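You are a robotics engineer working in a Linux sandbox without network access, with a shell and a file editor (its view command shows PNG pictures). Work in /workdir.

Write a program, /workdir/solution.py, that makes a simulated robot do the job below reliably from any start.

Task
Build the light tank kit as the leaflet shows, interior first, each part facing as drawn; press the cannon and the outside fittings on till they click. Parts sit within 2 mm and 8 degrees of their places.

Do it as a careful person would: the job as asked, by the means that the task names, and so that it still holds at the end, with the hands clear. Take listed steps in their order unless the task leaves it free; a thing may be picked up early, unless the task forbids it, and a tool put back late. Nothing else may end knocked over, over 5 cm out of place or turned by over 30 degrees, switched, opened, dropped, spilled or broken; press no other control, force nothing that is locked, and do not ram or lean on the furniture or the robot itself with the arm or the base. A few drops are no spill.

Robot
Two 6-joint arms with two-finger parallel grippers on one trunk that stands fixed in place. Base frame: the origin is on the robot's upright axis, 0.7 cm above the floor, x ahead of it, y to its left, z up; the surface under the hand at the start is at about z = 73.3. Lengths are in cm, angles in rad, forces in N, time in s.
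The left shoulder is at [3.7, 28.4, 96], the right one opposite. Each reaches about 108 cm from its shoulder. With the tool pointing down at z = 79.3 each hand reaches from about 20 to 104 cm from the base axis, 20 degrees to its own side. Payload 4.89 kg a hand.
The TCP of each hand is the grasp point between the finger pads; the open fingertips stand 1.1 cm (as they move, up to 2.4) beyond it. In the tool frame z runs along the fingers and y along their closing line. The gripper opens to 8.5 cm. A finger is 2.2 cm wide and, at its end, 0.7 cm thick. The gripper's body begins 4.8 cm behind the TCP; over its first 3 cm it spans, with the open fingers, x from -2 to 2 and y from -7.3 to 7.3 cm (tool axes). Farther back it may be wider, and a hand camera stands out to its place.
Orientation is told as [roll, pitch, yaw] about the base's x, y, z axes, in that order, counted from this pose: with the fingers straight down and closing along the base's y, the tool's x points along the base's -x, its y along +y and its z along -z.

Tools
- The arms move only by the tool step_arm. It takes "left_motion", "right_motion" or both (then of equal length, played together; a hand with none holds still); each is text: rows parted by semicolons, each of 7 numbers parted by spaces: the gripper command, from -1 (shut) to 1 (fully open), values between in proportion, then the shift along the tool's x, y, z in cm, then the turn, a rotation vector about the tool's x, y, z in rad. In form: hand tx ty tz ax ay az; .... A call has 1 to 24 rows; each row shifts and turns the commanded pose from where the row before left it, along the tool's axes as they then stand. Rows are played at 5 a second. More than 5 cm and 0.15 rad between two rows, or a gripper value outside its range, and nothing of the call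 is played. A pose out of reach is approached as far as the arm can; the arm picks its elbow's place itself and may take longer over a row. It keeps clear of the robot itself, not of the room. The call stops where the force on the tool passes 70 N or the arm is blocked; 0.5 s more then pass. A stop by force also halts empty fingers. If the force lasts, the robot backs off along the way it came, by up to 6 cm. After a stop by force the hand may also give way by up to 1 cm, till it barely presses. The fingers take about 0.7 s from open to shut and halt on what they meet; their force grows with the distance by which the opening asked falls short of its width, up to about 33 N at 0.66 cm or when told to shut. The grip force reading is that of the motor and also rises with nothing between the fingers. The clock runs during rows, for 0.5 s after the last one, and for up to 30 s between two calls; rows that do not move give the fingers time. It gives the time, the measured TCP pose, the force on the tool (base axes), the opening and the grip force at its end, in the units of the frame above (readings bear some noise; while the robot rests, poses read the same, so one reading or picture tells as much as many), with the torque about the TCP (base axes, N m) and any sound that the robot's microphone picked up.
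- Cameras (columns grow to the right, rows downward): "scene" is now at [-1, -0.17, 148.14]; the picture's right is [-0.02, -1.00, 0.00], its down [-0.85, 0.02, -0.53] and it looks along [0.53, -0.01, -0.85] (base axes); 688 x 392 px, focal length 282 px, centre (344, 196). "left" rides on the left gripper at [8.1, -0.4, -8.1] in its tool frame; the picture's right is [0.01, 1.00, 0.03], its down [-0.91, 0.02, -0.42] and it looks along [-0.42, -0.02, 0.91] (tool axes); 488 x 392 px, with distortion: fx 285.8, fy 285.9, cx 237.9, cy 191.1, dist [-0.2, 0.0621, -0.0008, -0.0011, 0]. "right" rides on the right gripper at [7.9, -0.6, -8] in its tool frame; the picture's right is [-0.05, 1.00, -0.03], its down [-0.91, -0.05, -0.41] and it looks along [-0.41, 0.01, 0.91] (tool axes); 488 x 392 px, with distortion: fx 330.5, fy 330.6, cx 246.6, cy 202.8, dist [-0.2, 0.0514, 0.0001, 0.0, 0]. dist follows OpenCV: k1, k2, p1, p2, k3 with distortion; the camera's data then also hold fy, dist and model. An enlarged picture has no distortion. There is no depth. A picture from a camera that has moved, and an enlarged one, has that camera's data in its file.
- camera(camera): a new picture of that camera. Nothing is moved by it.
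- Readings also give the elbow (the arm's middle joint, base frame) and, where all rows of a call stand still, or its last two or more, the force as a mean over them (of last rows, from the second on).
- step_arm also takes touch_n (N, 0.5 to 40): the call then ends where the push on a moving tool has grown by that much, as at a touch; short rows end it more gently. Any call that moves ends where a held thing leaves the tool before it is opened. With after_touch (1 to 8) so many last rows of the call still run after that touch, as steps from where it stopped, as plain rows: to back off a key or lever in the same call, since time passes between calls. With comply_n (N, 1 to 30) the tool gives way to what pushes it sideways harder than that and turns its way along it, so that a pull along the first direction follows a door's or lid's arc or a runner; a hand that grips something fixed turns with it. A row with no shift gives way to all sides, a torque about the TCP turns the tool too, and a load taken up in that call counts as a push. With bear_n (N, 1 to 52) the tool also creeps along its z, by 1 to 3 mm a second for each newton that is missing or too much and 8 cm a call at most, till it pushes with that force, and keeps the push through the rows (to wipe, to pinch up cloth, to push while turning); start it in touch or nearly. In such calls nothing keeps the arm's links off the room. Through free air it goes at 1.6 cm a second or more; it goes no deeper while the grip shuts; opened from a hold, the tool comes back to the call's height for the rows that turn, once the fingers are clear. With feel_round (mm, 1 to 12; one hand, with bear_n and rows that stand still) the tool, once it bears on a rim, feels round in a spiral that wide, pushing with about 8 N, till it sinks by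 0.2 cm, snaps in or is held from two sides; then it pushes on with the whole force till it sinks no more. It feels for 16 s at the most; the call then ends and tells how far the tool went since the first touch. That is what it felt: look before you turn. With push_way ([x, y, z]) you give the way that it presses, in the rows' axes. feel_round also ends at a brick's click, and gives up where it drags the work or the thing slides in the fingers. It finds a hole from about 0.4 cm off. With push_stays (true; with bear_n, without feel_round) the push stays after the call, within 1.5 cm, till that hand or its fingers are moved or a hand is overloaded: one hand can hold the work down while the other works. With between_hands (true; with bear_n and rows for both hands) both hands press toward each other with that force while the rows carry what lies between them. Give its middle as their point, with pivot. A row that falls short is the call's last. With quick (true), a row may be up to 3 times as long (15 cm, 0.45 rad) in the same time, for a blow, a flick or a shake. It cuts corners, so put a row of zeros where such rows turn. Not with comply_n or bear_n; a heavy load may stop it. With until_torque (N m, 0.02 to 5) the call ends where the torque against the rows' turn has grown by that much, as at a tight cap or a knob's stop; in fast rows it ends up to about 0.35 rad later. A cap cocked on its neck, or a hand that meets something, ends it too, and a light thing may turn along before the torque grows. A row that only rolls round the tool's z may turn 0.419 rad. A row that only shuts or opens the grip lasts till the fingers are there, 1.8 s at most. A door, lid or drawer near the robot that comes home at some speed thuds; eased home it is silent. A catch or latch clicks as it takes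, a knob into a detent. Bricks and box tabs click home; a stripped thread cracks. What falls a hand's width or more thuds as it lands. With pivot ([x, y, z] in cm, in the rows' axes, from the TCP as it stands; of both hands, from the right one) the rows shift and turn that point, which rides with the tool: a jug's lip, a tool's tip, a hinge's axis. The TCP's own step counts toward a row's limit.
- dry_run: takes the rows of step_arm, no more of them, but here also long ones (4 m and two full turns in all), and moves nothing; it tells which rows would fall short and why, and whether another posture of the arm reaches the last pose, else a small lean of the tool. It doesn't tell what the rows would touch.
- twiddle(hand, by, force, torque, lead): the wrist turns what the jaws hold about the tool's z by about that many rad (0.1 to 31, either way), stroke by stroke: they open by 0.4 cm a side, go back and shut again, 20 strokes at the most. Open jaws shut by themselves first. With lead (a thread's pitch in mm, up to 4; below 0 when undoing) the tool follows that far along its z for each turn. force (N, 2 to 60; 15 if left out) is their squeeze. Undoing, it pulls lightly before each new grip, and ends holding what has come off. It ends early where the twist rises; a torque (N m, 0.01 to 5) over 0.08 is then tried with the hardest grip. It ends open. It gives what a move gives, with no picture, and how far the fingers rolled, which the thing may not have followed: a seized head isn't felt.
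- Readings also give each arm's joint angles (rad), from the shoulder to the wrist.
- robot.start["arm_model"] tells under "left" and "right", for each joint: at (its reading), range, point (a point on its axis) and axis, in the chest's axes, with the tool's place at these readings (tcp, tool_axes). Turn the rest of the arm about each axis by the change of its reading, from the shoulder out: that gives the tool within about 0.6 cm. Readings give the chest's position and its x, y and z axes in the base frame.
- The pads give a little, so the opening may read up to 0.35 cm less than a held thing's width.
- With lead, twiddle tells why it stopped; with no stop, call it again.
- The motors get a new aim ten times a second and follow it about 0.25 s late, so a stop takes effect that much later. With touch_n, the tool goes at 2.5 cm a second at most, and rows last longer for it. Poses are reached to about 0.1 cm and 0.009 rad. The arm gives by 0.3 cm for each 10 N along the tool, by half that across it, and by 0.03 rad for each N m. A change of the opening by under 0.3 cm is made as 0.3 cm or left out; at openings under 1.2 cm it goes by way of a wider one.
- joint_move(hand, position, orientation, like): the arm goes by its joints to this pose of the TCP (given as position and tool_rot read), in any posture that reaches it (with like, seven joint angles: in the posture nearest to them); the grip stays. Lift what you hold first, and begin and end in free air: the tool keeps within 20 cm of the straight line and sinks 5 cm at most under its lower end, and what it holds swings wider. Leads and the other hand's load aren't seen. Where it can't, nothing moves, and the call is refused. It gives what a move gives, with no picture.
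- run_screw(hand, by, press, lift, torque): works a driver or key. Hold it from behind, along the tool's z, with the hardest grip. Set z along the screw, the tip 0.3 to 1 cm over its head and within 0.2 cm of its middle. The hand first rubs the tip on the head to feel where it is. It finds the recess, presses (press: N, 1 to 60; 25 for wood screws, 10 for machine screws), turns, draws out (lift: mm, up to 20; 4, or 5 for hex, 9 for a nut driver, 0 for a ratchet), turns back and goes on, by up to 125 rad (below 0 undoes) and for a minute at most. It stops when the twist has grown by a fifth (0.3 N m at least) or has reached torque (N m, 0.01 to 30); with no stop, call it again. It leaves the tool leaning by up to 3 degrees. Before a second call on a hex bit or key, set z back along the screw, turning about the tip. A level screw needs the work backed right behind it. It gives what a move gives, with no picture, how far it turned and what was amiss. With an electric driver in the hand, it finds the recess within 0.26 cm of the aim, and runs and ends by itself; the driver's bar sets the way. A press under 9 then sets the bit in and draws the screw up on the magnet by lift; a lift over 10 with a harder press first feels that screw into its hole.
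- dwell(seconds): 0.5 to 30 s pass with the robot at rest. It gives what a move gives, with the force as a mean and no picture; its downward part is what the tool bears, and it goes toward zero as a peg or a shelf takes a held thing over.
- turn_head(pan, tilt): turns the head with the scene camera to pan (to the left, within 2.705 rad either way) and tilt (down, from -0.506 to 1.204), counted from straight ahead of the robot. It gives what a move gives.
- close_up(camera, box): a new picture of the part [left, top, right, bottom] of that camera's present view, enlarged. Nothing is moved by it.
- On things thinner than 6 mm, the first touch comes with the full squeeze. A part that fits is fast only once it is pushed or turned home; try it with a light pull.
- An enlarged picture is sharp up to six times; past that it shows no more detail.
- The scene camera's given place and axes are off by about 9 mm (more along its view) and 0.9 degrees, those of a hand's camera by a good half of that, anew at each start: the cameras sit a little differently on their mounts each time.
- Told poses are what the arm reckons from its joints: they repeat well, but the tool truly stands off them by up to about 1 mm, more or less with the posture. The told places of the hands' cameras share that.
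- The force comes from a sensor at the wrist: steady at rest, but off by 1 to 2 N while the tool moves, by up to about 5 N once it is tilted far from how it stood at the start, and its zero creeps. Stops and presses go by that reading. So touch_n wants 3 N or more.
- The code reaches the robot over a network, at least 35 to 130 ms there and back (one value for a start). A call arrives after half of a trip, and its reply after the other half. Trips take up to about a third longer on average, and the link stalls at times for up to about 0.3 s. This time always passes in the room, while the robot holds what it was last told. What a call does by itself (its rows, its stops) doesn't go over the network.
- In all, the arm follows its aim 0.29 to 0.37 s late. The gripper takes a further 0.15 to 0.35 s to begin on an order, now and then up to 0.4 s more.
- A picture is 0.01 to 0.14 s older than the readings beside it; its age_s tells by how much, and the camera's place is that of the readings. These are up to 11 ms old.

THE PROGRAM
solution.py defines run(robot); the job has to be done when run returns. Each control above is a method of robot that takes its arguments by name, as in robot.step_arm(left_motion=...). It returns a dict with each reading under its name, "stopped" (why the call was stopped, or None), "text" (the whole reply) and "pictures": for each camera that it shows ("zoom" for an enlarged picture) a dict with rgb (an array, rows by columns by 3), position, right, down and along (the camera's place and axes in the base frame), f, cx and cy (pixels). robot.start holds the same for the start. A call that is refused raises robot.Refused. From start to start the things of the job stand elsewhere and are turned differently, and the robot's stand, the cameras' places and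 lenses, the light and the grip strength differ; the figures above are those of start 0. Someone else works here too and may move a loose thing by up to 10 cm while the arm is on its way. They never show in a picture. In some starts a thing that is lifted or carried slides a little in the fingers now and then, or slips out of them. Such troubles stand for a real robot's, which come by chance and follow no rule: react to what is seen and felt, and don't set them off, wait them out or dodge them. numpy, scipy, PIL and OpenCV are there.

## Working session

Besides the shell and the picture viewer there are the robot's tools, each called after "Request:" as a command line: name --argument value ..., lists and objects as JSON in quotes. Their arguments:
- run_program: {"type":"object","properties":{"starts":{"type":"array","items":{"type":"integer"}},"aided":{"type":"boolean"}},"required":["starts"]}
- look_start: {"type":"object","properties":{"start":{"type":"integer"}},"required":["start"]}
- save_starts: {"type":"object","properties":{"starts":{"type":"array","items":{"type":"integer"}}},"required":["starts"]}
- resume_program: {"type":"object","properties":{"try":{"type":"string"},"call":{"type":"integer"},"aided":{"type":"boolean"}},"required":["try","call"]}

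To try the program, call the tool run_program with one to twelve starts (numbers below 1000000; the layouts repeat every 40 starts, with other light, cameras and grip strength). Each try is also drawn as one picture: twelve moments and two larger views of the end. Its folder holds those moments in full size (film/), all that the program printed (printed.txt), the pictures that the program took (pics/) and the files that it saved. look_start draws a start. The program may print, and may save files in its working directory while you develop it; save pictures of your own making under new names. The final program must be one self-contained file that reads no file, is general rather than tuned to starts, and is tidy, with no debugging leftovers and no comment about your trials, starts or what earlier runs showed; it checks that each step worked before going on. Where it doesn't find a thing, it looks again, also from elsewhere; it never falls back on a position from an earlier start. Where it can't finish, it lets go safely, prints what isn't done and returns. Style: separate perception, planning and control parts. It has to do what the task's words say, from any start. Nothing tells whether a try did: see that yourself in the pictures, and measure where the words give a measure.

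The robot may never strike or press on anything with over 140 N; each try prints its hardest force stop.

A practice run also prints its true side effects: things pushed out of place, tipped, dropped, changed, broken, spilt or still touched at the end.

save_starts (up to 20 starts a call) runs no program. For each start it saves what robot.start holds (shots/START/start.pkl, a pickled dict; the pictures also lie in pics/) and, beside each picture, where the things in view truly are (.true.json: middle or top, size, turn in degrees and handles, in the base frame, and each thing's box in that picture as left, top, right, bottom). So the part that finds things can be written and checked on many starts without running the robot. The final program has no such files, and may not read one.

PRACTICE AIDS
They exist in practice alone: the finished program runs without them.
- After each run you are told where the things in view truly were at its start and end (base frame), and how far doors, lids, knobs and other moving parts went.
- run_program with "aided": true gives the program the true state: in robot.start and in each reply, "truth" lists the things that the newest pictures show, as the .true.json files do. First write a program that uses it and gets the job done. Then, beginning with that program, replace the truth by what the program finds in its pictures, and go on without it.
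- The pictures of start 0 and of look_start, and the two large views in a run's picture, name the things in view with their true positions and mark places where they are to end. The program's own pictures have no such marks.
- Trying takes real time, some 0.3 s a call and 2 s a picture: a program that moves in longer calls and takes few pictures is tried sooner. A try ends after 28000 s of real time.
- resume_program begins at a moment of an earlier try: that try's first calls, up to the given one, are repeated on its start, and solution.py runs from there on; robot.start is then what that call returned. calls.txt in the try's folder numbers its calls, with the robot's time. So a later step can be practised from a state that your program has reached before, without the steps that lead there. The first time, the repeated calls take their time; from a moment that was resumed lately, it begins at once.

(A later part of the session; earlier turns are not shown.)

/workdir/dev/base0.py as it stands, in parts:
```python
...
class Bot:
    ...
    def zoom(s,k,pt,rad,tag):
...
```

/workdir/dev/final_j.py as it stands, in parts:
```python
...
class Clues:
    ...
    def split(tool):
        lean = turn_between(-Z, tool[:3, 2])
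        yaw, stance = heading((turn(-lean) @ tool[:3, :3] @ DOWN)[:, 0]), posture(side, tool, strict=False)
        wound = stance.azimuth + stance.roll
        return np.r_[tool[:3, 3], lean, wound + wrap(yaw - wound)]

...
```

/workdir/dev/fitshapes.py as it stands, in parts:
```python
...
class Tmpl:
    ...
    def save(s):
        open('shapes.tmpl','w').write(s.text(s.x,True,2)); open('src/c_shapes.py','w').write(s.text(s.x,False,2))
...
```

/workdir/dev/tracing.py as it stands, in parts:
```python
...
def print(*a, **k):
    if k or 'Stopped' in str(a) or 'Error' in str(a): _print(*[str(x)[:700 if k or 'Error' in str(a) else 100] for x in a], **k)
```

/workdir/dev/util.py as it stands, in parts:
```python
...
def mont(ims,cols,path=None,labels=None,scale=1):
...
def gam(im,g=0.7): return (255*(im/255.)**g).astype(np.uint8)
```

Request:
resume_program --try "052_start209" --call 392 --aided true

```text
start 209: the program ran to its end; ended at 885 s after 2 calls; force stops 0; side effects: tk locker0 is still touched; picture: runs/053_start209/film.png
truly, at the start (base frame, cm): tank lower hull middle [80.6, 8.1, 77.8], turned 100.0 degrees; model gearbox middle [82.4, 31.4, 76.9], turned 25.0 degrees; model seat middle [56.4, 29.5, 76.5], turned 180.0 degrees; shell bin middle [79.5, -38.1, 76.2], turned 162.0 degrees; model engine middle [87.0, -18.8, 77.0], turned 143.0 degrees; model radiator middle [64.9, -3.3, 77.0], turned 177.0 degrees; model fuel cell middle [84.4, 37.3, 76.9], turned -103.0 degrees; tank nose deck middle [77.6, -18.6, 76.4], turned -86.0 degrees; tank turret deck middle [89.8, -43.5, 75.5], turned -16.0 degrees; tank grille deck middle [77.1, -28.0, 76.1], turned 122.0 degrees; tank exhaust deck middle [74.8, 25.8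, 76.5], turned 91.0 degrees; tank turret middle [73.9, 34.3, 76.8], turned -166.0 degrees; model cannon middle [66.9, 22.0, 76.1], turned 97.0 degrees; tank cupola middle [67.2, 6.7, 75.9], turned 118.0 degrees; model searchlight middle [69.8, -38.4, 75.4], turned -25.0 degrees; round tank hatch middle [57.1, 23.8, 74.9], turned 115.0 degrees
truly, at the end (base frame, cm): tank lower hull middle [80.7, 8.1, 77.8], turned 100.0 degrees; tank nose deck middle [79.2, 16.4, 81.0], turned 100.0 degrees; tank turret deck middle [80.4, 10.2, 81.0], turned 100.0 degrees; tank grille deck middle [81.4, 4.4, 80.7], turned 100.0 degrees; tank exhaust deck middle [82.4, -1.2, 81.1], turned 101.0 degrees; tank turret middle [80.2, 11.3, 83.4], turned 101.0 degrees; tank cupola middle [79.6, 8.9, 85.4], turned 145.0 degrees; model locker middle [64.4, -0.2, 76.0], turned -45.0 degrees; model fuel drum middle [59.1, 7.1, 75.7], turned -155.0 degrees; model locker middle [88.4, -24.6, 75.9], turned -5.0 degrees; model fuel drum middle [88.9, -12.6, 76.0], turned 11.0 degrees; light tank board middle [75.7, 2.9, 74.7], turned -85.0 degrees; tank leaflet middle [105.3, 0.8, 87.5], turned -80.0 degrees
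{'stopped': None, 'clock': 884.8, 'left_position': [64.85, 0.22, 78.07], 'left_tool_rot': [0.002, -0.002, -0.782], 'left_contact_force': [-0.1, 0.3, 0.1], 'left_mean force': [-0.03, 0.25, 1.12], 'left_wrist_torque': [-0.05, -0.02, 0.02], 'left_opening': 3.13, 'left_grasp_force': 0.1, 'left_joint angles': [0.431, 0.778, 0.0, 1.45, 2.232, 1.571, -0.353], 'left_elbow': [32.81, 28.89, 126.21], 'right_position': [29.95, -39.95, 108.01], 'right_tool_rot': [0.004, -0.002, 0.0], 'right_contact_force': [0.1, -0.8, 0.0], 'right_mean force': [0.28, -0.79, 0.07], 'right_wrist_torque': [0.09, 0.03, -0.04], 'right_opening': 2.75, 'right_grasp_force': 0.1, 'right_joint angles': [-0.511, -0.75, 0.0, 2.19, 1.44, 1.567, -0.511], 'right_elbow': [-18.88, -27.18, 127.11], "left joints allow a turn about the tool's z of": [2.618, -3.316], 'chest position': [0.01, 0.01, 96.0], 'chest axes': [[1.0, 0.0, 0.0], [0.0, 1.0, 0.0], [0.0, 0.0, 1.0]], 'head pan, tilt': [0.098, 0.693]}
[]
[{'name': 'model locker', 'centre': [64.4, -0.2, 76.0], 'size': [4.8, 2.0, 1.7], 'yaw': -45.0, 'tilt': 4, 'foot_top_z': [75.1, 76.9]}, {'name': 'model locker', 'centre': [88.4, -24.6, 75.9], 'size': [4.8, 2.0, 1.7], 'yaw': -5.0, 'tilt': 0, 'foot_top_z': [75.1, 76.8]}]
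```

```bash
cd /workdir/dev; ls ../runs/053_start209/pics | tail; python -c "
from util import *
f=sorted(glob.glob('/workdir/runs/053_start209/pics/*left.png'))[-1]
im=np.array(Image.open(f).convert('RGB'))
Image.fromarray(cv2.resize(gam(im),None,fx=2,fy=2,interpolation=cv2.INTER_CUBIC)).save('v/a.png')
"; grep -n "RELEASE" src/*.py; sed -n 1,200p src/j_grasping.py
```

```text
442_left.json
442_left.png
443_scene.json
443_scene.png
src/j_grasping.py:14:RELEASE = 0.4    # how much the fingers open to let go
src/j_grasping.py:115:        opening = grasp.width + RELEASE
src/k_control.py:122:        self.set_fingers(opening or self.opening + RELEASE)
src/l_job.py:376:        arm.let_go(roomy_opening(arm.tool, arm.opening + RELEASE, world.tank))
# ======================================================================================
# Planning: grasps and carries
# ======================================================================================

@dataclass(eq=False)
class Grasp:
    hold: np.ndarray    # the tool's pose in the part's frame
    width: float
    cost: float = 0.0


Carry = namedtuple('Carry', 'cost part side grasp opening goal fall seats')
Drag = namedtuple('Drag', 'part side tool way grip')
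RELEASE = 0.4    # how much the fingers open to let go


@lru_cache
def grasp_families(shape, symmetry):
    """Grasps across the shape's outer faces, in lists of one tool rotation each, the best first."""
    spins = [turn(Z * angle) for angle in np.linspace(0, 2 * np.pi, max(symmetry, 4), endpoint=False)]
    spins += [turn(X * side * np.pi / 2) for side in SIDES]
    families = [grasps_on(shape.firm, spin @ DOWN @ turn(Y * pitch * np.pi / 12))
                for spin in spins for pitch in range(24)]
    return [family for family in families if family]


@lru_cache
def feature_families(shape):
    """Grasps across what stands out from the shape, such as a deck's rails."""
    return [family for solid in shape.firm.solids for family in grasp_families(Shape([solid]), 4)
            if family[0].width < np.ptp(shape.firm.points @ family[0].hold[:3, 1]) - 0.5]


def grasps_on(shape, rotation):
    """Grasps of one tool rotation, rated by the patches of the shape that the two pads touch."""
    local = shape.points @ rotation
    low, high = local.min(0), local.max(0)
    width = high[1] - low[1]
    if width > WIDEST - 1.2:
        return []
    spots = grid(np.arange(low[0] + 0.03, high[0], 0.1), np.arange(low[2] + 0.01, high[2], 0.05))
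    faces = [spots.reshape(-1, 2) @ [X, Z] + Y * y for y in (low[1] + 0.06, high[1] - 0.06)]
    faces = [face[shape.distance(face @ rotation.T, 0.01) < 0] for face in faces]
    if not all(map(len, faces)):
        return []
    grasps = []
    for aside in (0, -0.3, 0.3, -0.6, 0.6, -0.9, 0.9, -1.3, 1.3, -2.0, 2.0, -3.0, 3.0):
        x = min(faces, key=len)[:, 0].mean() + aside
        strips = [face[np.abs(face[:, 0] - x) < 1.1] for face in faces]
        if not all(len(strip) and np.ptp(strip[:, 0]) > 0.25 for strip in strips):
            continue
        for bite in (0.39, 0.55, 0.7, 0.85, 1.05, 1.3, 1.6, 2.0):
            tip = max(strip[:, 2].min() for strip in strips) + bite
            patches = [strip[strip[:, 2] < tip] for strip in strips]
            one, other = (patch.mean(0) for patch in patches)
            if tip < high[2] and np.linalg.norm((one - other)[::2]) < 0.2 * width:
                area, lever = min(map(len, patches)) * 0.1 * 0.05, np.linalg.norm((rotation @ (one + other) / 2)[:2])
                pinch = pose(rotation, rotation @ [x, (low[1] + high[1]) / 2, tip - bite / 2])
                cost = 0.5 / area + 0.25 / bite + 0.6 * lever + 0.3 * abs(aside)
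                grasps.append(Grasp(pinch @ shift(Z * (bite / 2 - fingertip(width))), width, cost))
    return sorted(grasps, key=lambda grasp: grasp.cost)


class CarryPlanner:
    """Finds ways to take one part from where it lies to its seat, or to a better place.

    A side and a grasp are given for a part that is held already. A start of None leaves the
    taking out of the plan. A part that is hemmed in may be fetched out by one of its features,
    and in a daring plan with next to no room for the fingers.
    """

    def __init__(self, part, world, hindrances, side=None, grasp=None, hemmed_in=False, daring=False):
        self.part, self.world, self.hindrances = part, world, hindrances
        self.daring, self.margin = daring, 0.02 if daring else 0.14
        self.features = feature_families(part.shape) if hemmed_in else []
        self.sides = [side] if side else list(OUTWARD)
        self.things = [world.table, world.board, *world.things(without=part)]
        self.obstacles = {side: [*world.obstacles(without=part), *hindrances[side]] for side in OUTWARD}
        self.families = [[grasp]] if grasp else grasp_families(part.shape, part.kind.symmetry)
        self.seats, self.rests = world.seatings(part), stable_turns(part.shape)
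        self.strain, self.taking, self.stands = map(lru_cache(None), (self._strain, self._taking, self._stands))
        self.dead_ends = set()

    def _has_room(self, body):
        """Whether the part can stand so, clear of other things and of the board's edge."""
        ground = self.world.ground(body.points + 0.8 * unit(body.points - body.middle))
        return (gap(body.skeleton, self.world.things(without=self.part), 1.0) >= 1.0
                and np.abs(ground - body.bottom).max() < BOARD_THICKNESS / 2
                and not is_overhung(body, self.world.tank, 1.0))

    def _stands(self, face, place):
        """The part on one of its faces at a place, in those headings in which there is room for it."""
        return list(filter(self._has_room, laid_at(self.part.shape, self.rests[face], place)))

    def _strain(self, side, body, grasp):
        return strain(side, body.pose @ grasp.hold, [body, *self.obstacles[side]]) if body else 0.0

    def _taking(self, start, grasp):
        """The cost of getting the fingers round the part, and the opening for that."""
        if not start:
            return 0.0, None
        tool = start.pose @ grasp.hold
        doubt = 1.5 * sum(grasp_likeness(tool, failed) for failed in self.world.misgrips)
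        if tip_height(start, grasp) < 0.1 or doubt > 2.2 and not self.daring \
                or self.features and finger_gap(tool, grasp.width + 0.4, grasp.width + 1.1, [start]) < 0.1:
            return np.inf, None
        for spare, cost in ((1.1, 0.0), (0.6, 0.8)):
            room = finger_gap(tool, grasp.width, grasp.width + spare, self.things)
            if room > self.margin and can_approach(tool, grasp.width + spare, self.world.tank, 0.3 + 2 * self.margin):
                return doubt + cost + 3 * (0.35 - room), grasp.width + spare
        return np.inf, None

    def _leaving(self, goal, grasp, pressed):
        """The cost of letting go, and how far the part then has to fall."""
        opening = grasp.width + RELEASE
        for fall in (0.0,) if pressed else (0.0, 0.22, 0.45, 0.56):
            if tip_height(goal, grasp) + fall > 0:
                tool = shift(Z * fall) @ goal.pose @ grasp.hold
                room = finger_gap(tool, grasp.width, opening, self.things)
                if room > (0.12 if pressed else 0.03) and can_approach(tool, opening, self.world.tank, 0.4):
                    return 4 * fall + 2 * (0.35 - room), fall
        return np.inf, None

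    def _options(self, start, goals, seats):
        """Ways to carry as (cost without the grasp's, side, grasps, goal), the most promising first."""
        queue, families = [], self.families + self.features * (start is self.part.body and not seats)
        for family, side, goal in itertools.product(families, self.sides, goals):
            tilts = [tilt(body.pose @ family[0].hold) for body in (goal, start) if body]
            if max(tilts) < STEEPEST and not (seats and tilts[0] > 0.55):
                skew = 6 * seats * tilts[0]
                queue.append((family[0].cost + skew + 2 * np.dot(tilts, tilts), len(queue), skew, side, family, goal))
        heapq.heapify(queue)
        while queue:
            bound, number, skew, side, family, goal = heapq.heappop(queue)
            if skew is None:
                yield bound - family[0].cost, side, family, goal
            else:
                strains = self.strain(side, start, family[0])
                strains += self.strain(side, goal, family[0]) if strains < np.inf else 0
                heapq.heappush(queue, (family[0].cost + skew + strains, number, None, side, family, goal))

    def _best(self, start, goals, seats, limit=np.inf, lifts=True):
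        """The best carry from a start to one of the goals, if it costs less than the limit."""
        if start and lifts and not self.daring and is_overhung(start, self.world.tank, 0.1):
            return None
        carry = None
        for strains, side, family, goal in self._options(start, goals, seats):
            limit -= 0.04 * bool(carry)
            if strains + family[0].cost >= limit:
                break
            for grasp in itertools.takewhile(lambda grasp: strains + grasp.cost < limit, family):
                taking, opening = self.taking(start, grasp)
                if strains + grasp.cost + taking < limit:
                    leaving, fall = self._leaving(goal, grasp, seats and self.part.kind.clicks)
                    if strains + grasp.cost + taking + leaving < limit:
                        limit = strains + grasp.cost + taking + leaving
                        carry = Carry(limit, self.part, side, grasp, opening, goal, fall, seats)
        return carry

    @cached_property
    def ideal(self):
        return self._best(None, self.seats, True)

    def can_take(self, body):
        return bool(self._best(body, [body], False))

    def to_seat(self, start, allowance=2.5):
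        """A carry to the seat that costs at most an allowance more than the ideal one."""
        return self.ideal and self._best(start, self.seats, True, self.ideal.cost + allowance)

    def to_any_place(self):
        places = free_places(self.world, self.part, self.world.tank.middle)
        return self._best(None, [goal for face in range(len(self.rests)) for place in places[:5]
                                 for goal in self.stands(face, place)], False)

    def _staging(self, start, faces, places, onward):
        """A carry onto one of the faces at one of the places, from where the onward planner finds a way."""
        for face, place in itertools.product(faces, places):
            while carry := self._best(start, [goal for goal in self.stands(face, place)
                                              if (goal, onward) not in self.dead_ends], False):
                if onward(carry.goal):
                    return carry
                self.dead_ends.add((carry.goal, onward))
        return None

    def to_better_place(self, away_from=None):
        """A carry that stands the part where it can be taken to its seat, or a step toward that.

        A part that can't be stood upright at once is first laid on another face, and if that
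        can't be done either, it is first turned round as it lies.
        """
        body, faces = self.part.body, range(len(self.rests))
        if not self.ideal or not self.can_take(body):
            return None
        places = free_places(self.world, self.part, body.middle, away_from)
        as_it_lies = max(faces, key=lambda face: self.rests[face][2] @ body.pose[2, :3])

        def to_upright(start, count=3):
            return self._staging(start, [0], places[:count], self.to_seat)
```

View /workdir/dev/v/a.png

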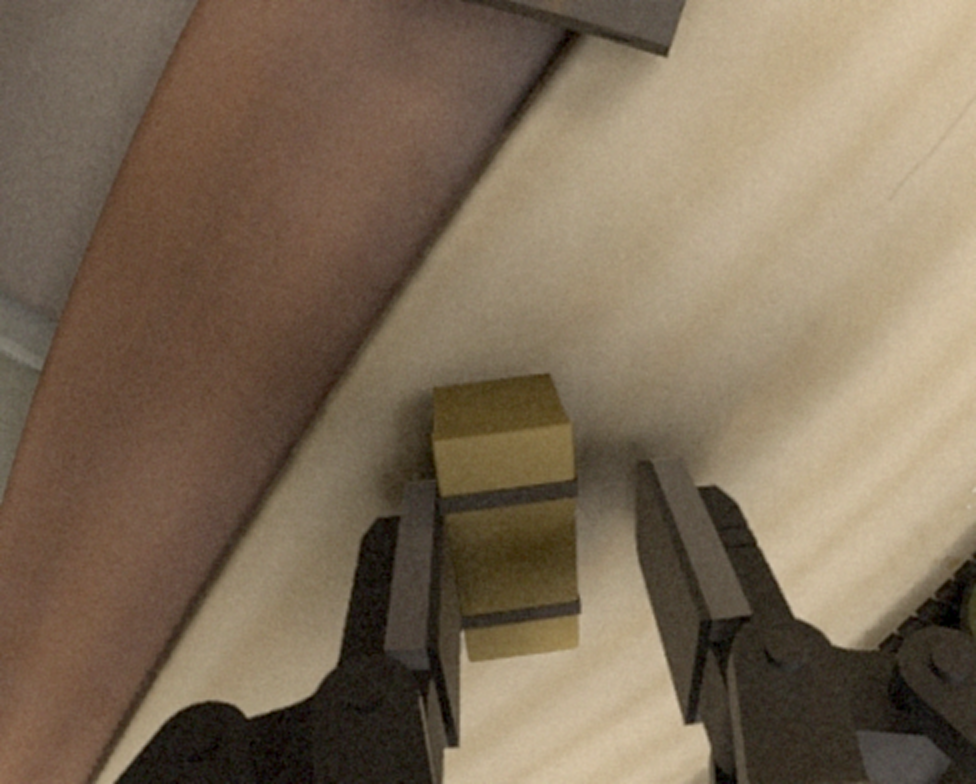

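```bash
cd /workdir; cat > solution.py <<'E'
def run(robot):
    def tell(tag):
        r=robot.camera(camera='scene')
        print(tag,r['left_position'],r['left_opening'],r['left_contact_force'],[(t['centre'],t['yaw'],t['tilt']) for t in r.get('truth',[]) if 'locker' in str(t) and t['centre'][1]>-15])
    def mv(op,rows):
        robot.step_arm(left_motion='; '.join(f'{2*op/8.5-1:.3f} {r} 0 0 0' for r in rows))
    mv(3.15,['0 0 -0.3']); tell('up .3')
    mv(3.15,['0 0 -0.5']); tell('up .8')
    mv(3.15,['0 0 -0.7']); tell('up 1.5')
    mv(3.15,['0 0 -1.5']); tell('up 3')
    robot.camera(camera='left')
    robot.dwell(seconds=3); tell('wait')
    mv(6,['0 0 0']*3); tell('open')
E
```

```text
(no output)
```

Request:
resume_program --try "052_start209" --call 392 --aided true

```text
start 209: the program crashed; ended at 886 s after 2 calls; force stops 0; side effects: tk locker0 is still touched; picture: runs/054_start209/film.png
truly, at the start (base frame, cm): tank lower hull middle [80.6, 8.1, 77.8], turned 100.0 degrees; model gearbox middle [82.4, 31.4, 76.9], turned 25.0 degrees; model seat middle [56.4, 29.5, 76.5], turned 180.0 degrees; shell bin middle [79.5, -38.1, 76.2], turned 162.0 degrees; model engine middle [87.0, -18.8, 77.0], turned 143.0 degrees; model radiator middle [64.9, -3.3, 77.0], turned 177.0 degrees; model fuel cell middle [84.4, 37.3, 76.9], turned -103.0 degrees; tank nose deck middle [77.6, -18.6, 76.4], turned -86.0 degrees; tank turret deck middle [89.8, -43.5, 75.5], turned -16.0 degrees; tank grille deck middle [77.1, -28.0, 76.1], turned 122.0 degrees; tank exhaust deck middle [74.8, 25.8, 76.5], turned 91.0 degrees; tank turret middle [73.9, 34.3, 76.8], turned -166.0 degrees; model cannon middle [66.9, 22.0, 76.1],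 turned 97.0 degrees; tank cupola middle [67.2, 6.7, 75.9], turned 118.0 degrees; model searchlight middle [69.8, -38.4, 75.4], turned -25.0 degrees; round tank hatch middle [57.1, 23.8, 74.9], turned 115.0 degrees
truly, at the end (base frame, cm): tank lower hull middle [80.7, 8.1, 77.8], turned 100.0 degrees; tank nose deck middle [79.2, 16.4, 81.0], turned 100.0 degrees; tank turret deck middle [80.4, 10.2, 81.0], turned 100.0 degrees; tank grille deck middle [81.4, 4.4, 80.7], turned 100.0 degrees; tank exhaust deck middle [82.4, -1.2, 81.1], turned 101.0 degrees; tank turret middle [80.2, 11.3, 83.4], turned 101.0 degrees; tank cupola middle [79.6, 8.9, 85.4], turned 145.0 degrees; model locker middle [64.4, -0.2, 76.3], turned -45.0 degrees; model fuel drum middle [59.1, 7.1, 75.7], turned -155.0 degrees; model locker middle [88.4, -24.6, 75.9], turned -5.0 degrees; model fuel drum middle [88.9, -12.6, 76.0], turned 11.0 degrees; light tank board middle [75.7, 2.9, 74.7], turned -85.0 degrees; tank leaflet middle [105.3, 0.8, 87.5], turned -80.0 degrees
Traceback (most recent call last):
  File "solution.py", line 7, in run
    mv(3.15,['0 0 -0.3']); tell('up .3')
                           ~~~~^^^^^^^^^
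  File "solution.py", line 4, in tell
    print(tag,r['left_position'],r['left_opening'],r['left_contact_force'],[(t['centre'],t['yaw'],t['tilt']) for t in r.get('truth',[]) if 'locker' in str(t) and t['centre'][1]>-15])
              ~^^^^^^^^^^^^^^^^^
KeyError: 'left_position'
```

```bash
cd /workdir; cat > dev/cling_head.py <<'E'
def helpers(robot):
    def mv(op,rows,tag='',**k):
        r=robot.step_arm(left_motion='; '.join(f'{2*op/8.5-1:.3f} {r}'+(' 0 0 0' if len(r.split())==3 else '') for r in rows),**k)
        c=robot.camera(camera='left')
        d=robot.camera(camera='scene')
        print(tag,r['left_position'],r['left_opening'],r['left_contact_force'],r.get('heard'),[(t['centre'],t['yaw'],t['tilt']) for t in d.get('truth',[])+c.get('truth',[]) if 'locker' in str(t) and t['centre'][1]>-15][:1])
    return mv
E
cat dev/cling_head.py - > solution.py <<'E'
def run(robot):
    mv=helpers(robot)
    mv(3.15,['0 0 -0.8'],'up .8')
    mv(3.15,['0 0 -0.7'],'up 1.5')
    mv(3.15,['0 0 0']*15,'wait')
    mv(8.5,['0 0 0']*3,'open')
    mv(8.5,['0 0 0']*15,'wait')
E
```

```text
(no output)
```

Request:
resume_program --try "052_start209" --call 392 --aided true

```text
start 209: the program ran to its end; ended at 897 s after 15 calls; force stops 0; side effects: tk locker0 is still touched; picture: runs/055_start209/film.png
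truly, at the start (base frame, cm): tank lower hull middle [80.6, 8.1, 77.8], turned 100.0 degrees; model gearbox middle [82.4, 31.4, 76.9], turned 25.0 degrees; model seat middle [56.4, 29.5, 76.5], turned 180.0 degrees; shell bin middle [79.5, -38.1, 76.2], turned 162.0 degrees; model engine middle [87.0, -18.8, 77.0], turned 143.0 degrees; model radiator middle [64.9, -3.3, 77.0], turned 177.0 degrees; model fuel cell middle [84.4, 37.3, 76.9], turned -103.0 degrees; tank nose deck middle [77.6, -18.6, 76.4], turned -86.0 degrees; tank turret deck middle [89.8, -43.5, 75.5], turned -16.0 degrees; tank grille deck middle [77.1, -28.0, 76.1], turned 122.0 degrees; tank exhaust deck middle [74.8, 25.8, 76.5], turned 91.0 degrees; tank turret middle [73.9, 34.3, 76.8], turned -166.0 degrees; model cannon middle [66.9, 22.0, 76.1], turned 97.0 degrees; tank cupola middle [67.2, 6.7, 75.9], turned 118.0 degrees; model searchlight middle [69.8, -38.4, 75.4], turned -25.0 degrees; round tank hatch middle [57.1, 23.8, 74.9], turned 115.0 degrees
truly, at the end (base frame, cm): tank lower hull middle [80.7, 8.1, 77.8], turned 100.0 degrees; tank nose deck middle [79.2, 16.4, 81.0], turned 100.0 degrees; tank turret deck middle [80.4, 10.2, 81.0], turned 100.0 degrees; tank grille deck middle [81.4, 4.4, 80.7], turned 100.0 degrees; tank exhaust deck middle [82.4, -1.2, 81.1], turned 101.0 degrees; tank turret middle [80.2, 11.3, 83.4], turned 101.0 degrees; round tank hatch middle [76.0, 16.4, 82.4], turned 105.0 degrees; model locker middle [62.5, -2.1, 78.7], turned -45.0 degrees; model fuel drum middle [59.1, 7.1, 75.7], turned -155.0 degrees; model locker middle [88.4, -24.6, 75.9], turned -5.0 degrees; model fuel drum middle [88.9, -12.6, 76.0], turned 11.0 degrees;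 light tank board middle [75.7, 2.9, 74.7], turned -85.0 degrees; tank leaflet middle [105.3, 0.8, 87.5], turned -80.0 degrees
up .8 [64.86, 0.23, 78.84] 3.13 [0.0, -0.1, -0.2] None [([64.4, -0.2, 76.8], -45.0, 4)]
up 1.5 [64.82, 0.24, 79.55] 3.13 [-0.2, 0.3, 0.0] None [([64.4, -0.2, 77.5], -45.0, 4)]
wait [64.84, 0.23, 79.56] 3.13 [-0.1, 0.0, -0.6] None [([64.4, -0.2, 77.5], -45.0, 4)]
open [64.84, 0.24, 79.56] 8.53 [-0.2, 0.2, -0.3] None [([62.5, -2.1, 78.7], -45.0, 4)]
wait [64.83, 0.24, 79.56] 8.53 [-0.5, 0.1, -0.6] None [([62.5, -2.1, 78.7], -45.0, 4)]
```

```bash
cd /workdir; cat dev/cling_head.py - > solution.py <<'E'
def run(robot):
    mv=helpers(robot)
    mv(3.15,['0 0 0.1']*3,'down .3',touch_n=6)
    mv(3.15,['0 0 -0.5']*3,'up 1.5')
    robot.close_up(camera='left',box=[160,150,400,350])
    mv(3.15,['0 0 0.15']*14,'down',touch_n=4)
    mv(3.15,['0 0.25 0']*3,'wipe',bear_n=3)
    mv(3.15,['0 0 -0.5']*3,'up 1.5')
E
```

```text
(no output)
```

Request:
resume_program --try "052_start209" --call 392 --aided true

```text
start 209: the program ran to its end; ended at 893 s after 16 calls; force stops 0; side effects: tk locker0 is still touched; picture: runs/056_start209/film.png
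truly, at the start (base frame, cm): tank lower hull middle [80.6, 8.1, 77.8], turned 100.0 degrees; model gearbox middle [82.4, 31.4, 76.9], turned 25.0 degrees; model seat middle [56.4, 29.5, 76.5], turned 180.0 degrees; shell bin middle [79.5, -38.1, 76.2], turned 162.0 degrees; model engine middle [87.0, -18.8, 77.0], turned 143.0 degrees; model radiator middle [64.9, -3.3, 77.0], turned 177.0 degrees; model fuel cell middle [84.4, 37.3, 76.9], turned -103.0 degrees; tank nose deck middle [77.6, -18.6, 76.4], turned -86.0 degrees; tank turret deck middle [89.8, -43.5, 75.5], turned -16.0 degrees; tank grille deck middle [77.1, -28.0, 76.1], turned 122.0 degrees; tank exhaust deck middle [74.8, 25.8, 76.5], turned 91.0 degrees; tank turret middle [73.9, 34.3, 76.8], turned -166.0 degrees; model cannon middle [66.9, 22.0, 76.1], turned 97.0 degrees; tank cupola middle [67.2, 6.7, 75.9], turned 118.0 degrees; model searchlight middle [69.8, -38.4, 75.4], turned -25.0 degrees; round tank hatch middle [57.1, 23.8, 74.9], turned 115.0 degrees
truly, at the end (base frame, cm): tank lower hull middle [80.7, 8.1, 77.8], turned 100.0 degrees; tank nose deck middle [79.2, 16.4, 81.0], turned 100.0 degrees; tank turret deck middle [80.4, 10.2, 81.0], turned 100.0 degrees; tank grille deck middle [81.4, 4.4, 80.7], turned 100.0 degrees; tank exhaust deck middle [82.4, -1.2, 81.1], turned 101.0 degrees; tank turret middle [80.2, 11.3, 83.4], turned 101.0 degrees; round tank hatch middle [76.0, 16.4, 82.4], turned 105.0 degrees; model locker middle [64.9, 0.3, 77.4], turned -45.0 degrees; model fuel drum middle [59.1, 7.1, 75.7], turned -155.0 degrees; model locker middle [88.4, -24.6, 75.9], turned -5.0 degrees; model fuel drum middle [88.9, -12.6, 76.0], turned 11.0 degrees; light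 tank board middle [75.7, 2.9, 74.7], turned -85.0 degrees; tank leaflet middle [105.3, 0.8, 87.5], turned -80.0 degrees
down .3 [64.84, 0.17, 77.92] 3.16 [-1.1, -0.8, 3.7] None [([64.5, -0.2, 76.0], -45.0, 0)]
up 1.5 [64.84, 0.19, 79.23] 3.13 [0.0, 0.3, -0.5] None [([64.4, -0.3, 77.2], -45.0, 4)]
down [64.83, 0.18, 78.11] 3.13 [0.4, 0.1, 1.0] None [([64.4, -0.3, 76.0], -45.0, 4)]
wipe [65.32, 0.62, 78.07] 3.16 [-1.7, -1.2, 2.8] None [([64.9, 0.2, 76.0], -45.0, 3)]
up 1.5 [65.31, 0.77, 79.42] 3.13 [-0.2, 0.2, -0.4] None [([64.9, 0.3, 77.4], -45.0, 3)]
```

```bash
cd /workdir/dev; python -c "
from util import *
f=sorted(glob.glob('/workdir/runs/056_start209/pics/*zoom.png'))[-1]
im=np.array(Image.open(f).convert('RGB'))
g=sorted(glob.glob('/workdir/runs/055_start209/pics/*left.png'))[-1]
mont([gam(im),gam(np.array(Image.open(g).convert('RGB')))],2,'v/a.png',['a','b'],1.7)
"; grep -n -A14 "def crate" src/*.py;  grep -n -B1 -A12 "def socket" src/*.py
```

```text
src/c_shapes.py:132:def crate_solids():
src/c_shapes.py-133-    return [block('tan', 2.23, 0.92, (0, 1.53)), *holes(1.3, 0),
src/c_shapes.py-134-            *(block('iron', 0.16, 0.98, (0.8, 1.57)).at(x=side * 1.2) for side in SIDES)]
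src/c_shapes.py-135-
src/c_shapes.py-136-
src/c_shapes.py-137-def drum_solids():
src/c_shapes.py-138-    return [block('iron', 1.6, 0.8, (0, 0.8)), rod('orange', 0.85, -1.8, 1.8, X).at(z=1.6), *holes(0.9, 0)]
src/c_shapes.py-139-
src/c_shapes.py-140-
src/c_shapes.py-141-def leaflet_solids():
src/c_shapes.py-142-    return [wedge('paper', [(-12.6, 0), (12.6, 0), (0.1, 26.9), (-0.1, 26.9)], 21)]
src/c_shapes.py-143-
src/c_shapes.py-144-
```

View /workdir/dev/v/a.png

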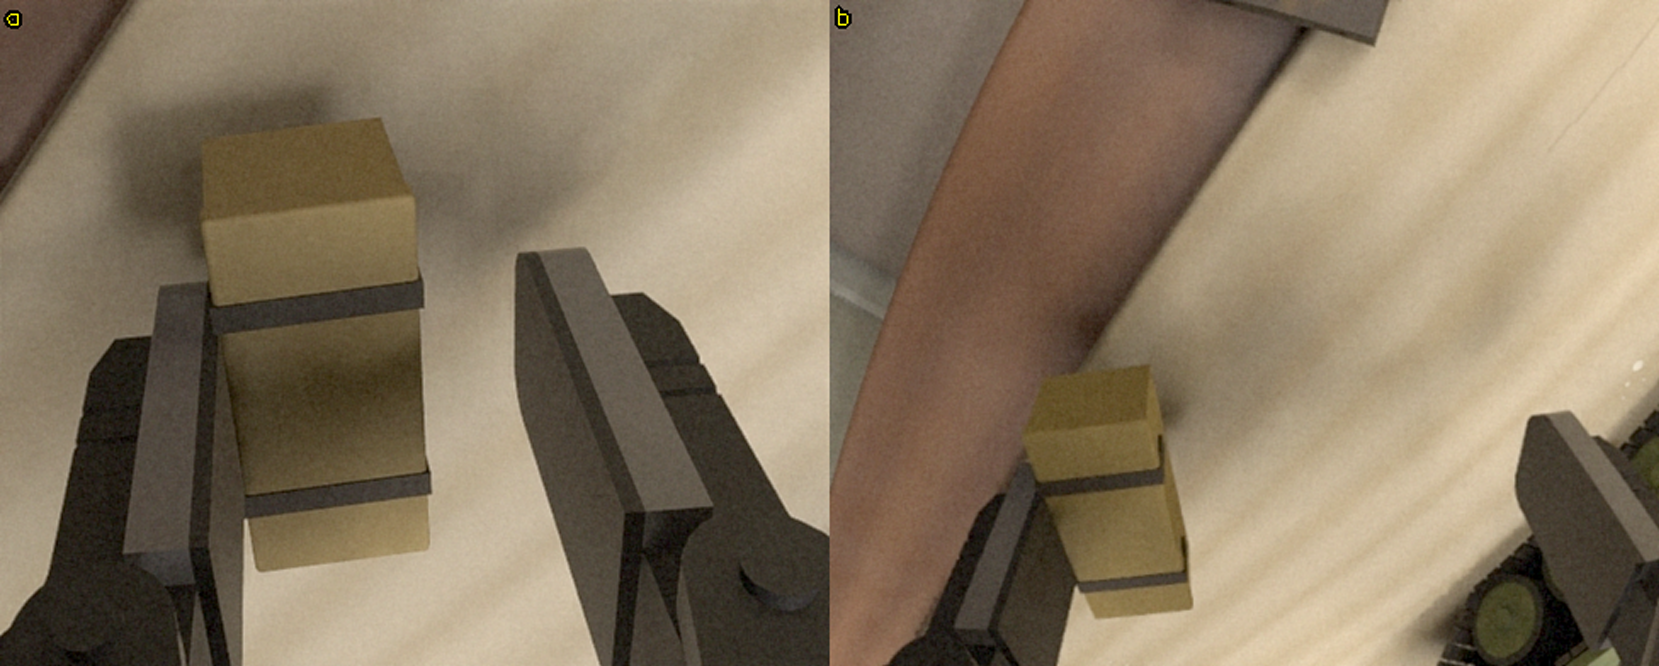

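```bash
cd /workdir; cat dev/cling_head.py - > solution.py <<'E'
def run(robot):
    mv=helpers(robot)
    mv(3.15,['0 0 -0.5']*3,'up 1.5')
    mv(3.15,['0 0 0.15']*14,'down',touch_n=4)
    mv(3.15,['0 -0.25 0']*4,'wipe',bear_n=4)
    mv(3.15,['0 0 -0.5']*3,'up 1.5')
E
cd dev; grep -n -A10 "def cupola" src/*.py; sed -n 60,176p src/d_kit.py; grep -n -A22 "^def still_there" src/*.py; grep -n -A25 "^def sight_load" src/*.py;  grep -n -A8 "def firm" src/*.py; grep -n -A12 "^def sighting" src/*.py
```

```text
src/c_shapes.py:116:def cupola_solids():
src/c_shapes.py-117-    window = block('black', (1.3, 1.38), 0.24, (0.58, 0.92))
src/c_shapes.py-118-    return [lathe('green', [(1.35, 0), (1.35, 1.11), (1.05, 1.45), (0.5, 1.6)], facets=32), *holes(0, 0),
src/c_shapes.py-119-            *(window.moved(pose(turn(Z * k * np.pi / 4))) for k in range(8))]
src/c_shapes.py-120-
src/c_shapes.py-121-
src/c_shapes.py-122-def searchlight_solids():
src/c_shapes.py-123-    return [block('black', 1.1, 0.6, (0, 0.8)), *holes(0.55, 0),
src/c_shapes.py-124-            lathe('black', [(0.5, -0.9), (0.7, -0.5), (0.7, 0.92)], X).at(z=1.4),
src/c_shapes.py-125-            lathe('glass', [(0.6, 0.92), (0.3, 1.04)], X).at(z=1.4)]
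src/c_shapes.py-126-
    tries: int = 0
    troubled: bool = False
    moves: int = 0        # how often it has been set down somewhere else
    lost_at: np.ndarray = None                     # where it left the fingers, till it is seen again
    looks: list = field(default_factory=list)      # from where it has been looked at
    mirages: list = field(default_factory=list)    # where it seemed to be, but wasn't
    fitted: list = field(default_factory=list)     # the tank's solids that come off with it

    @property
    def built_in(self):
        return bool(self.fitted)


def kit_parts(size):
    shapes = {kind: Shape(kind.solids()).scaled(size) for kind in KINDS}
    return [Part(kind, shapes[kind], size, shift(np.multiply(seat, size))) for kind in KINDS for seat in kind.seats]


BOARD_THICKNESS = 0.85


@dataclass(eq=False)
class World:
    """What is known of the work place. The table's x points away from the robot."""
    table: Body
    board: Body
    leaflet: Body
    tank: Body            # the hull with all that is built in so far
    parts: list = field(default_factory=list)
    misgrips: list = field(default_factory=list)    # tool poses at which a grasp has failed
    snags: list = field(default_factory=list)       # bodies in places that an elbow could not get to

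    @property
    def level(self):
        """The height of the board's top."""
        return self.board.pose[2, 3]

    def loose(self, without=None):
        return [part.body for part in self.parts if part.body and part is not without]

    def things(self, without=None):
        return [self.tank, self.leaflet, *self.loose(without)]

    def fixtures(self):
        return [surroundings(self.table), TRUNK, NECK]

    def obstacles(self, without=None):
        return [self.table, self.board, *self.fixtures(), *self.snags, *self.things(without)]

    def ground(self, points):
        """The height of the board or the table under each of the points."""
        flat = np.column_stack([points[:, :2], np.full(len(points), self.level - 0.1)])
        return np.where(self.board.distance(flat, 0.1) < 0, self.level, self.table.pose[2, 3])

    def seated(self, part):
        return Body(part.shape, self.tank.pose @ part.seat)

    def seatings(self, part):
        """A part at its seat, in each of the turns in which it looks the same."""
        spins = np.arange(part.kind.symmetry) * 2 * np.pi / part.kind.symmetry
        return [Body(part.shape, self.tank.pose @ part.seat @ pose(turn(Z * spin))) for spin in spins]

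    def next_part(self):
        return next((part for part in self.parts if not part.built_in), None)

    def build_in(self, part):
        """Makes a part one with the tank, and with the part that it has clicked onto."""
        part.body = None
        part.fitted = [solid.moved(part.seat) for solid in part.shape.solids if solid.points[:, 2].max() > 0.01]
        self.tank = Body(Shape(self.tank.shape.solids + part.fitted), self.tank.pose)
        for carrier in self.parts:
            if carrier.kind.name == part.kind.clicks_onto:
                carrier.fitted += part.fitted
                carrier.shape = Shape([solid.moved(inverse(carrier.seat)) for solid in carrier.fitted])

    def loosen(self, part):
        self.tank = Body(Shape([solid for solid in self.tank.shape.solids if solid not in part.fitted]), self.tank.pose)
        part.body, part.fitted = self.seated(part), []


@lru_cache
def surroundings(table):
    """What stands round the table: walls behind and to the right, a side table and a strip lamp."""
    (front, right, _), (back, left, _) = table.shape.low, table.shape.high
    return Body(Shape([block('grey', (back, back + 50), 200, (-80, 150)),
                       block('grey', 200, (right - 50, right), (-80, 150)),
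                       block('grey', (front + 10, back), (left + 1, left + 80), (-80, 20)),
                       block('grey', (front + 15, back), (right, left), (72, 150))]), table.pose)


def resting_turns(shape, symmetry):
    """The rotations in which a shape is likely to lie, upright first."""
    faces = ConvexHull(shape.points - shape.centre_of_mass).equations
    downs = (Y, Z) if symmetry > 2 else (Y, X, Z) if symmetry == 2 else (Y, -Y, X, -X, Z)
    result = [np.eye(3)]
    for down in downs:
        near = faces[faces[:, :3] @ down > 0.9]
        if len(near) and -near[:, 3].max() < 1.35 * shape.centre_of_mass[2] + 0.3:
            result.append(turn(turn_between(near[near[:, 3].argmax(), :3], -Z)))
    return result


@lru_cache
def stable_turns(shape):
    """The rotations in which a shape can be set down: upright, then the steadiest first."""
    points = shape.points - shape.centre_of_mass
    faces, margins = ConvexHull(points).equations, {}
    for index, face in enumerate(faces):
        footprint = points[points @ face[:3] + face[3] > -0.02] @ turn(turn_between(face[:3], -Z))[:2].T
        margins[index] = ConvexHull(footprint, qhull_options='QJ').equations[:, 2].max() / face[3]
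    downs = [-Z]
    for index in sorted(margins, key=margins.get, reverse=True):
        if margins[index] > 0.065 and (np.array(downs) @ faces[index, :3]).max() < 0.6:
            downs.append(faces[index, :3])
    return [turn(turn_between(down, -Z)) for down in downs]


src/g_finding.py:293:def still_there(body, view, others):
src/g_finding.py-294-    """The body as one view shows it, or None if the view shows that it has left its place."""
src/g_finding.py-295-    if view.hidden(body.skeleton, others).mean() > 0.75:
src/g_finding.py-296-        return body
src/g_finding.py-297-    body = fit(body, [view], others, (0.25, 0.1, 0.05), STANDING)
src/g_finding.py-298-    return body if sighting(body, [view], others).likeness > 0.2 else None
src/g_finding.py-299-
src/g_finding.py-300-
src/g_finding.py-301-def sight_load(view, load, tool, tank):
src/g_finding.py-302-    """A held part as the hand's camera shows it: as it was taken, or slid in the fingers."""
src/g_finding.py-303-    expected = EdgeMatch(load, view, 0.06, [tank], 4).plain.sum()
src/g_finding.py-304-
src/g_finding.py-305-    def fitted(motion, reaches, slack):
src/g_finding.py-306-        body = fit(load.moved(motion), [view], [tank], reaches, slack, 4, tool[:3, :3])
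src/g_finding.py-307-        match = EdgeMatch(body, view, 0.06, [tank], 4)
src/g_finding.py-308-        return Sighting(match.found() @ match.plain / (max(match.plain.sum(), expected) + 3), body)
src/g_finding.py-309-
src/g_finding.py-310-    likeness, body = fitted(np.eye(4), (0.15, 0.08, 0.05), HELD)
src/g_finding.py-311-    firm = Sighting(likeness * np.exp(-4 * np.square((body.middle - load.middle) @ tool[:3, 0])), body)
src/g_finding.py-312-    slides = [fitted(shift(-Z * drop), (0.3, 0.15, 0.08, 0.05), SLIDING) for drop in (-0.35, 0.3, 0.7, 1.1, 1.5)]
src/g_finding.py-313-    slid = best(seen for seen in slides if not -0.17 < (seen.body.middle - load.middle)[2] < 0.25)
src/g_finding.py-314-    sight_load.seen = [firm] + [slid] * (preferring(firm, slid) is slid)  # DEV
src/g_finding.py-315-    return preferring(firm, slid).body
src/g_finding.py:301:def sight_load(view, load, tool, tank):
src/g_finding.py-302-    """A held part as the hand's camera shows it: as it was taken, or slid in the fingers."""
src/g_finding.py-303-    expected = EdgeMatch(load, view, 0.06, [tank], 4).plain.sum()
src/g_finding.py-304-
src/g_finding.py-305-    def fitted(motion, reaches, slack):
src/g_finding.py-306-        body = fit(load.moved(motion), [view], [tank], reaches, slack, 4, tool[:3, :3])
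src/g_finding.py-307-        match = EdgeMatch(body, view, 0.06, [tank], 4)
src/g_finding.py-308-        return Sighting(match.found() @ match.plain / (max(match.plain.sum(), expected) + 3), body)
src/g_finding.py-309-
src/g_finding.py-310-    likeness, body = fitted(np.eye(4), (0.15, 0.08, 0.05), HELD)
src/g_finding.py-311-    firm = Sighting(likeness * np.exp(-4 * np.square((body.middle - load.middle) @ tool[:3, 0])), body)
src/g_finding.py-312-    slides = [fitted(shift(-Z * drop), (0.3, 0.15, 0.08, 0.05), SLIDING) for drop in (-0.35, 0.3, 0.7, 1.1, 1.5)]
src/g_finding.py-313-    slid = best(seen for seen in slides if not -0.17 < (seen.body.middle - load.middle)[2] < 0.25)
src/g_finding.py-314-    sight_load.seen = [firm] + [slid] * (preferring(firm, slid) is slid)  # DEV
src/g_finding.py-315-    return preferring(firm, slid).body
src/g_finding.py-316-
src/g_finding.py-317-
src/g_finding.py-318-def sight_seated(view, part, world):
src/g_finding.py-319-    """A part at or near its seat as one view shows it, or None; the tank's pose is brought up to date."""
src/g_finding.py-320-    world.tank = fit(world.tank, [view], [world.seated(part)], (0.4, 0.2, 0.08), LEVEL)
src/g_finding.py-321-    seated, askew = (sighting(fit(world.seated(part), [view], [world.tank], reaches, slack, 4), [view], [world.tank])
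src/g_finding.py-322-                     for reaches, slack in (((0.15, 0.08, 0.05), STANDING), ((0.6, 0.4, 0.2, 0.1, 0.05), FREE)))
src/g_finding.py-323-    likeness, body = preferring(seated, askew)
src/g_finding.py-324-    sight_seated.seen = seated, askew  # DEV
src/g_finding.py-325-    return body if likeness > 0.2 else None
src/g_finding.py-326-
src/a_geometry.py:152:    def firm(self):
src/a_geometry.py-153-        """The shape without its thin trimmings."""
src/a_geometry.py-154-        return Shape([solid for solid in self.solids if np.ptp(solid.points, axis=0).min() > 0.545])
src/a_geometry.py-155-
src/a_geometry.py-156-    @cached_property
src/a_geometry.py-157-    def skeleton(self):
src/a_geometry.py-158-        """Points along its edges, a few millimetres apart."""
src/a_geometry.py-159-        return thinned(np.vstack([beads(a, b, 0.3) for a, b in self.points[self.edges]]), 0.4)
src/a_geometry.py-160-
src/g_finding.py:57:def sighting(body, views, others=(), gap=4):
src/g_finding.py-58-    return Sighting(edge_share(body, views, others, gap) * paint_share(body, views, others), body)
src/g_finding.py-59-
src/g_finding.py-60-
src/g_finding.py-61-def best(sightings):
src/g_finding.py-62-    return max(sightings, key=lambda seen: seen.likeness, default=NOTHING)
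src/g_finding.py-63-
src/g_finding.py-64-
src/g_finding.py-65-def preferring(usual, unusual):
src/g_finding.py-66-    """The usual one of two sightings, unless the other is plainly better."""
src/g_finding.py-67-    return unusual if unusual.likeness > 1.12 * usual.likeness + 0.05 else usual
src/g_finding.py-68-
src/g_finding.py-69-
```

Request:
resume_program --try "052_start209" --call 392 --aided true

```text
start 209: the program ran to its end; ended at 893 s after 12 calls; force stops 0; side effects: tk locker0 is still touched; picture: runs/057_start209/film.png
truly, at the start (base frame, cm): tank lower hull middle [80.6, 8.1, 77.8], turned 100.0 degrees; model gearbox middle [82.4, 31.4, 76.9], turned 25.0 degrees; model seat middle [56.4, 29.5, 76.5], turned 180.0 degrees; shell bin middle [79.5, -38.1, 76.2], turned 162.0 degrees; model engine middle [87.0, -18.8, 77.0], turned 143.0 degrees; model radiator middle [64.9, -3.3, 77.0], turned 177.0 degrees; model fuel cell middle [84.4, 37.3, 76.9], turned -103.0 degrees; tank nose deck middle [77.6, -18.6, 76.4], turned -86.0 degrees; tank turret deck middle [89.8, -43.5, 75.5], turned -16.0 degrees; tank grille deck middle [77.1, -28.0, 76.1], turned 122.0 degrees; tank exhaust deck middle [74.8, 25.8, 76.5], turned 91.0 degrees; tank turret middle [73.9, 34.3, 76.8], turned -166.0 degrees; model cannon middle [66.9, 22.0, 76.1], turned 97.0 degrees; tank cupola middle [67.2, 6.7, 75.9], turned 118.0 degrees; model searchlight middle [69.8, -38.4, 75.4], turned -25.0 degrees; round tank hatch middle [57.1, 23.8, 74.9], turned 115.0 degrees
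truly, at the end (base frame, cm): tank lower hull middle [80.7, 8.1, 77.8], turned 100.0 degrees; tank nose deck middle [79.2, 16.4, 81.0], turned 100.0 degrees; tank turret deck middle [80.4, 10.2, 81.0], turned 100.0 degrees; tank grille deck middle [81.4, 4.4, 80.7], turned 100.0 degrees; tank exhaust deck middle [82.4, -1.2, 81.1], turned 101.0 degrees; tank turret middle [80.2, 11.3, 83.4], turned 101.0 degrees; model locker middle [63.7, -1.0, 77.2], turned -45.0 degrees; model fuel drum middle [59.1, 7.1, 75.7], turned -155.0 degrees; model locker middle [88.4, -24.6, 75.9], turned -5.0 degrees; model fuel drum middle [88.9, -12.6, 76.0], turned 11.0 degrees; light tank board middle [75.7, 2.9, 74.7], turned -85.0 degrees; tank leaflet middle [105.3, 0.8, 87.5], turned -80.0 degrees
up 1.5 [64.84, 0.23, 79.51] 3.13 [0.0, -0.1, -0.3] None [([64.4, -0.2, 77.4], -45.0, 4)]
down [64.82, 0.21, 78.08] 3.13 [0.7, 0.8, 1.4] None [([64.4, -0.2, 76.0], -45.0, 4)]
wipe [64.12, -0.51, 77.93] 3.13 [1.0, 1.0, 2.3] None [([63.8, -0.8, 76.0], -45.0, 0)]
up 1.5 [64.08, -0.55, 79.27] 3.13 [-0.1, 0.4, 0.1] None [([63.6, -1.0, 77.2], -45.0, 4)]
```

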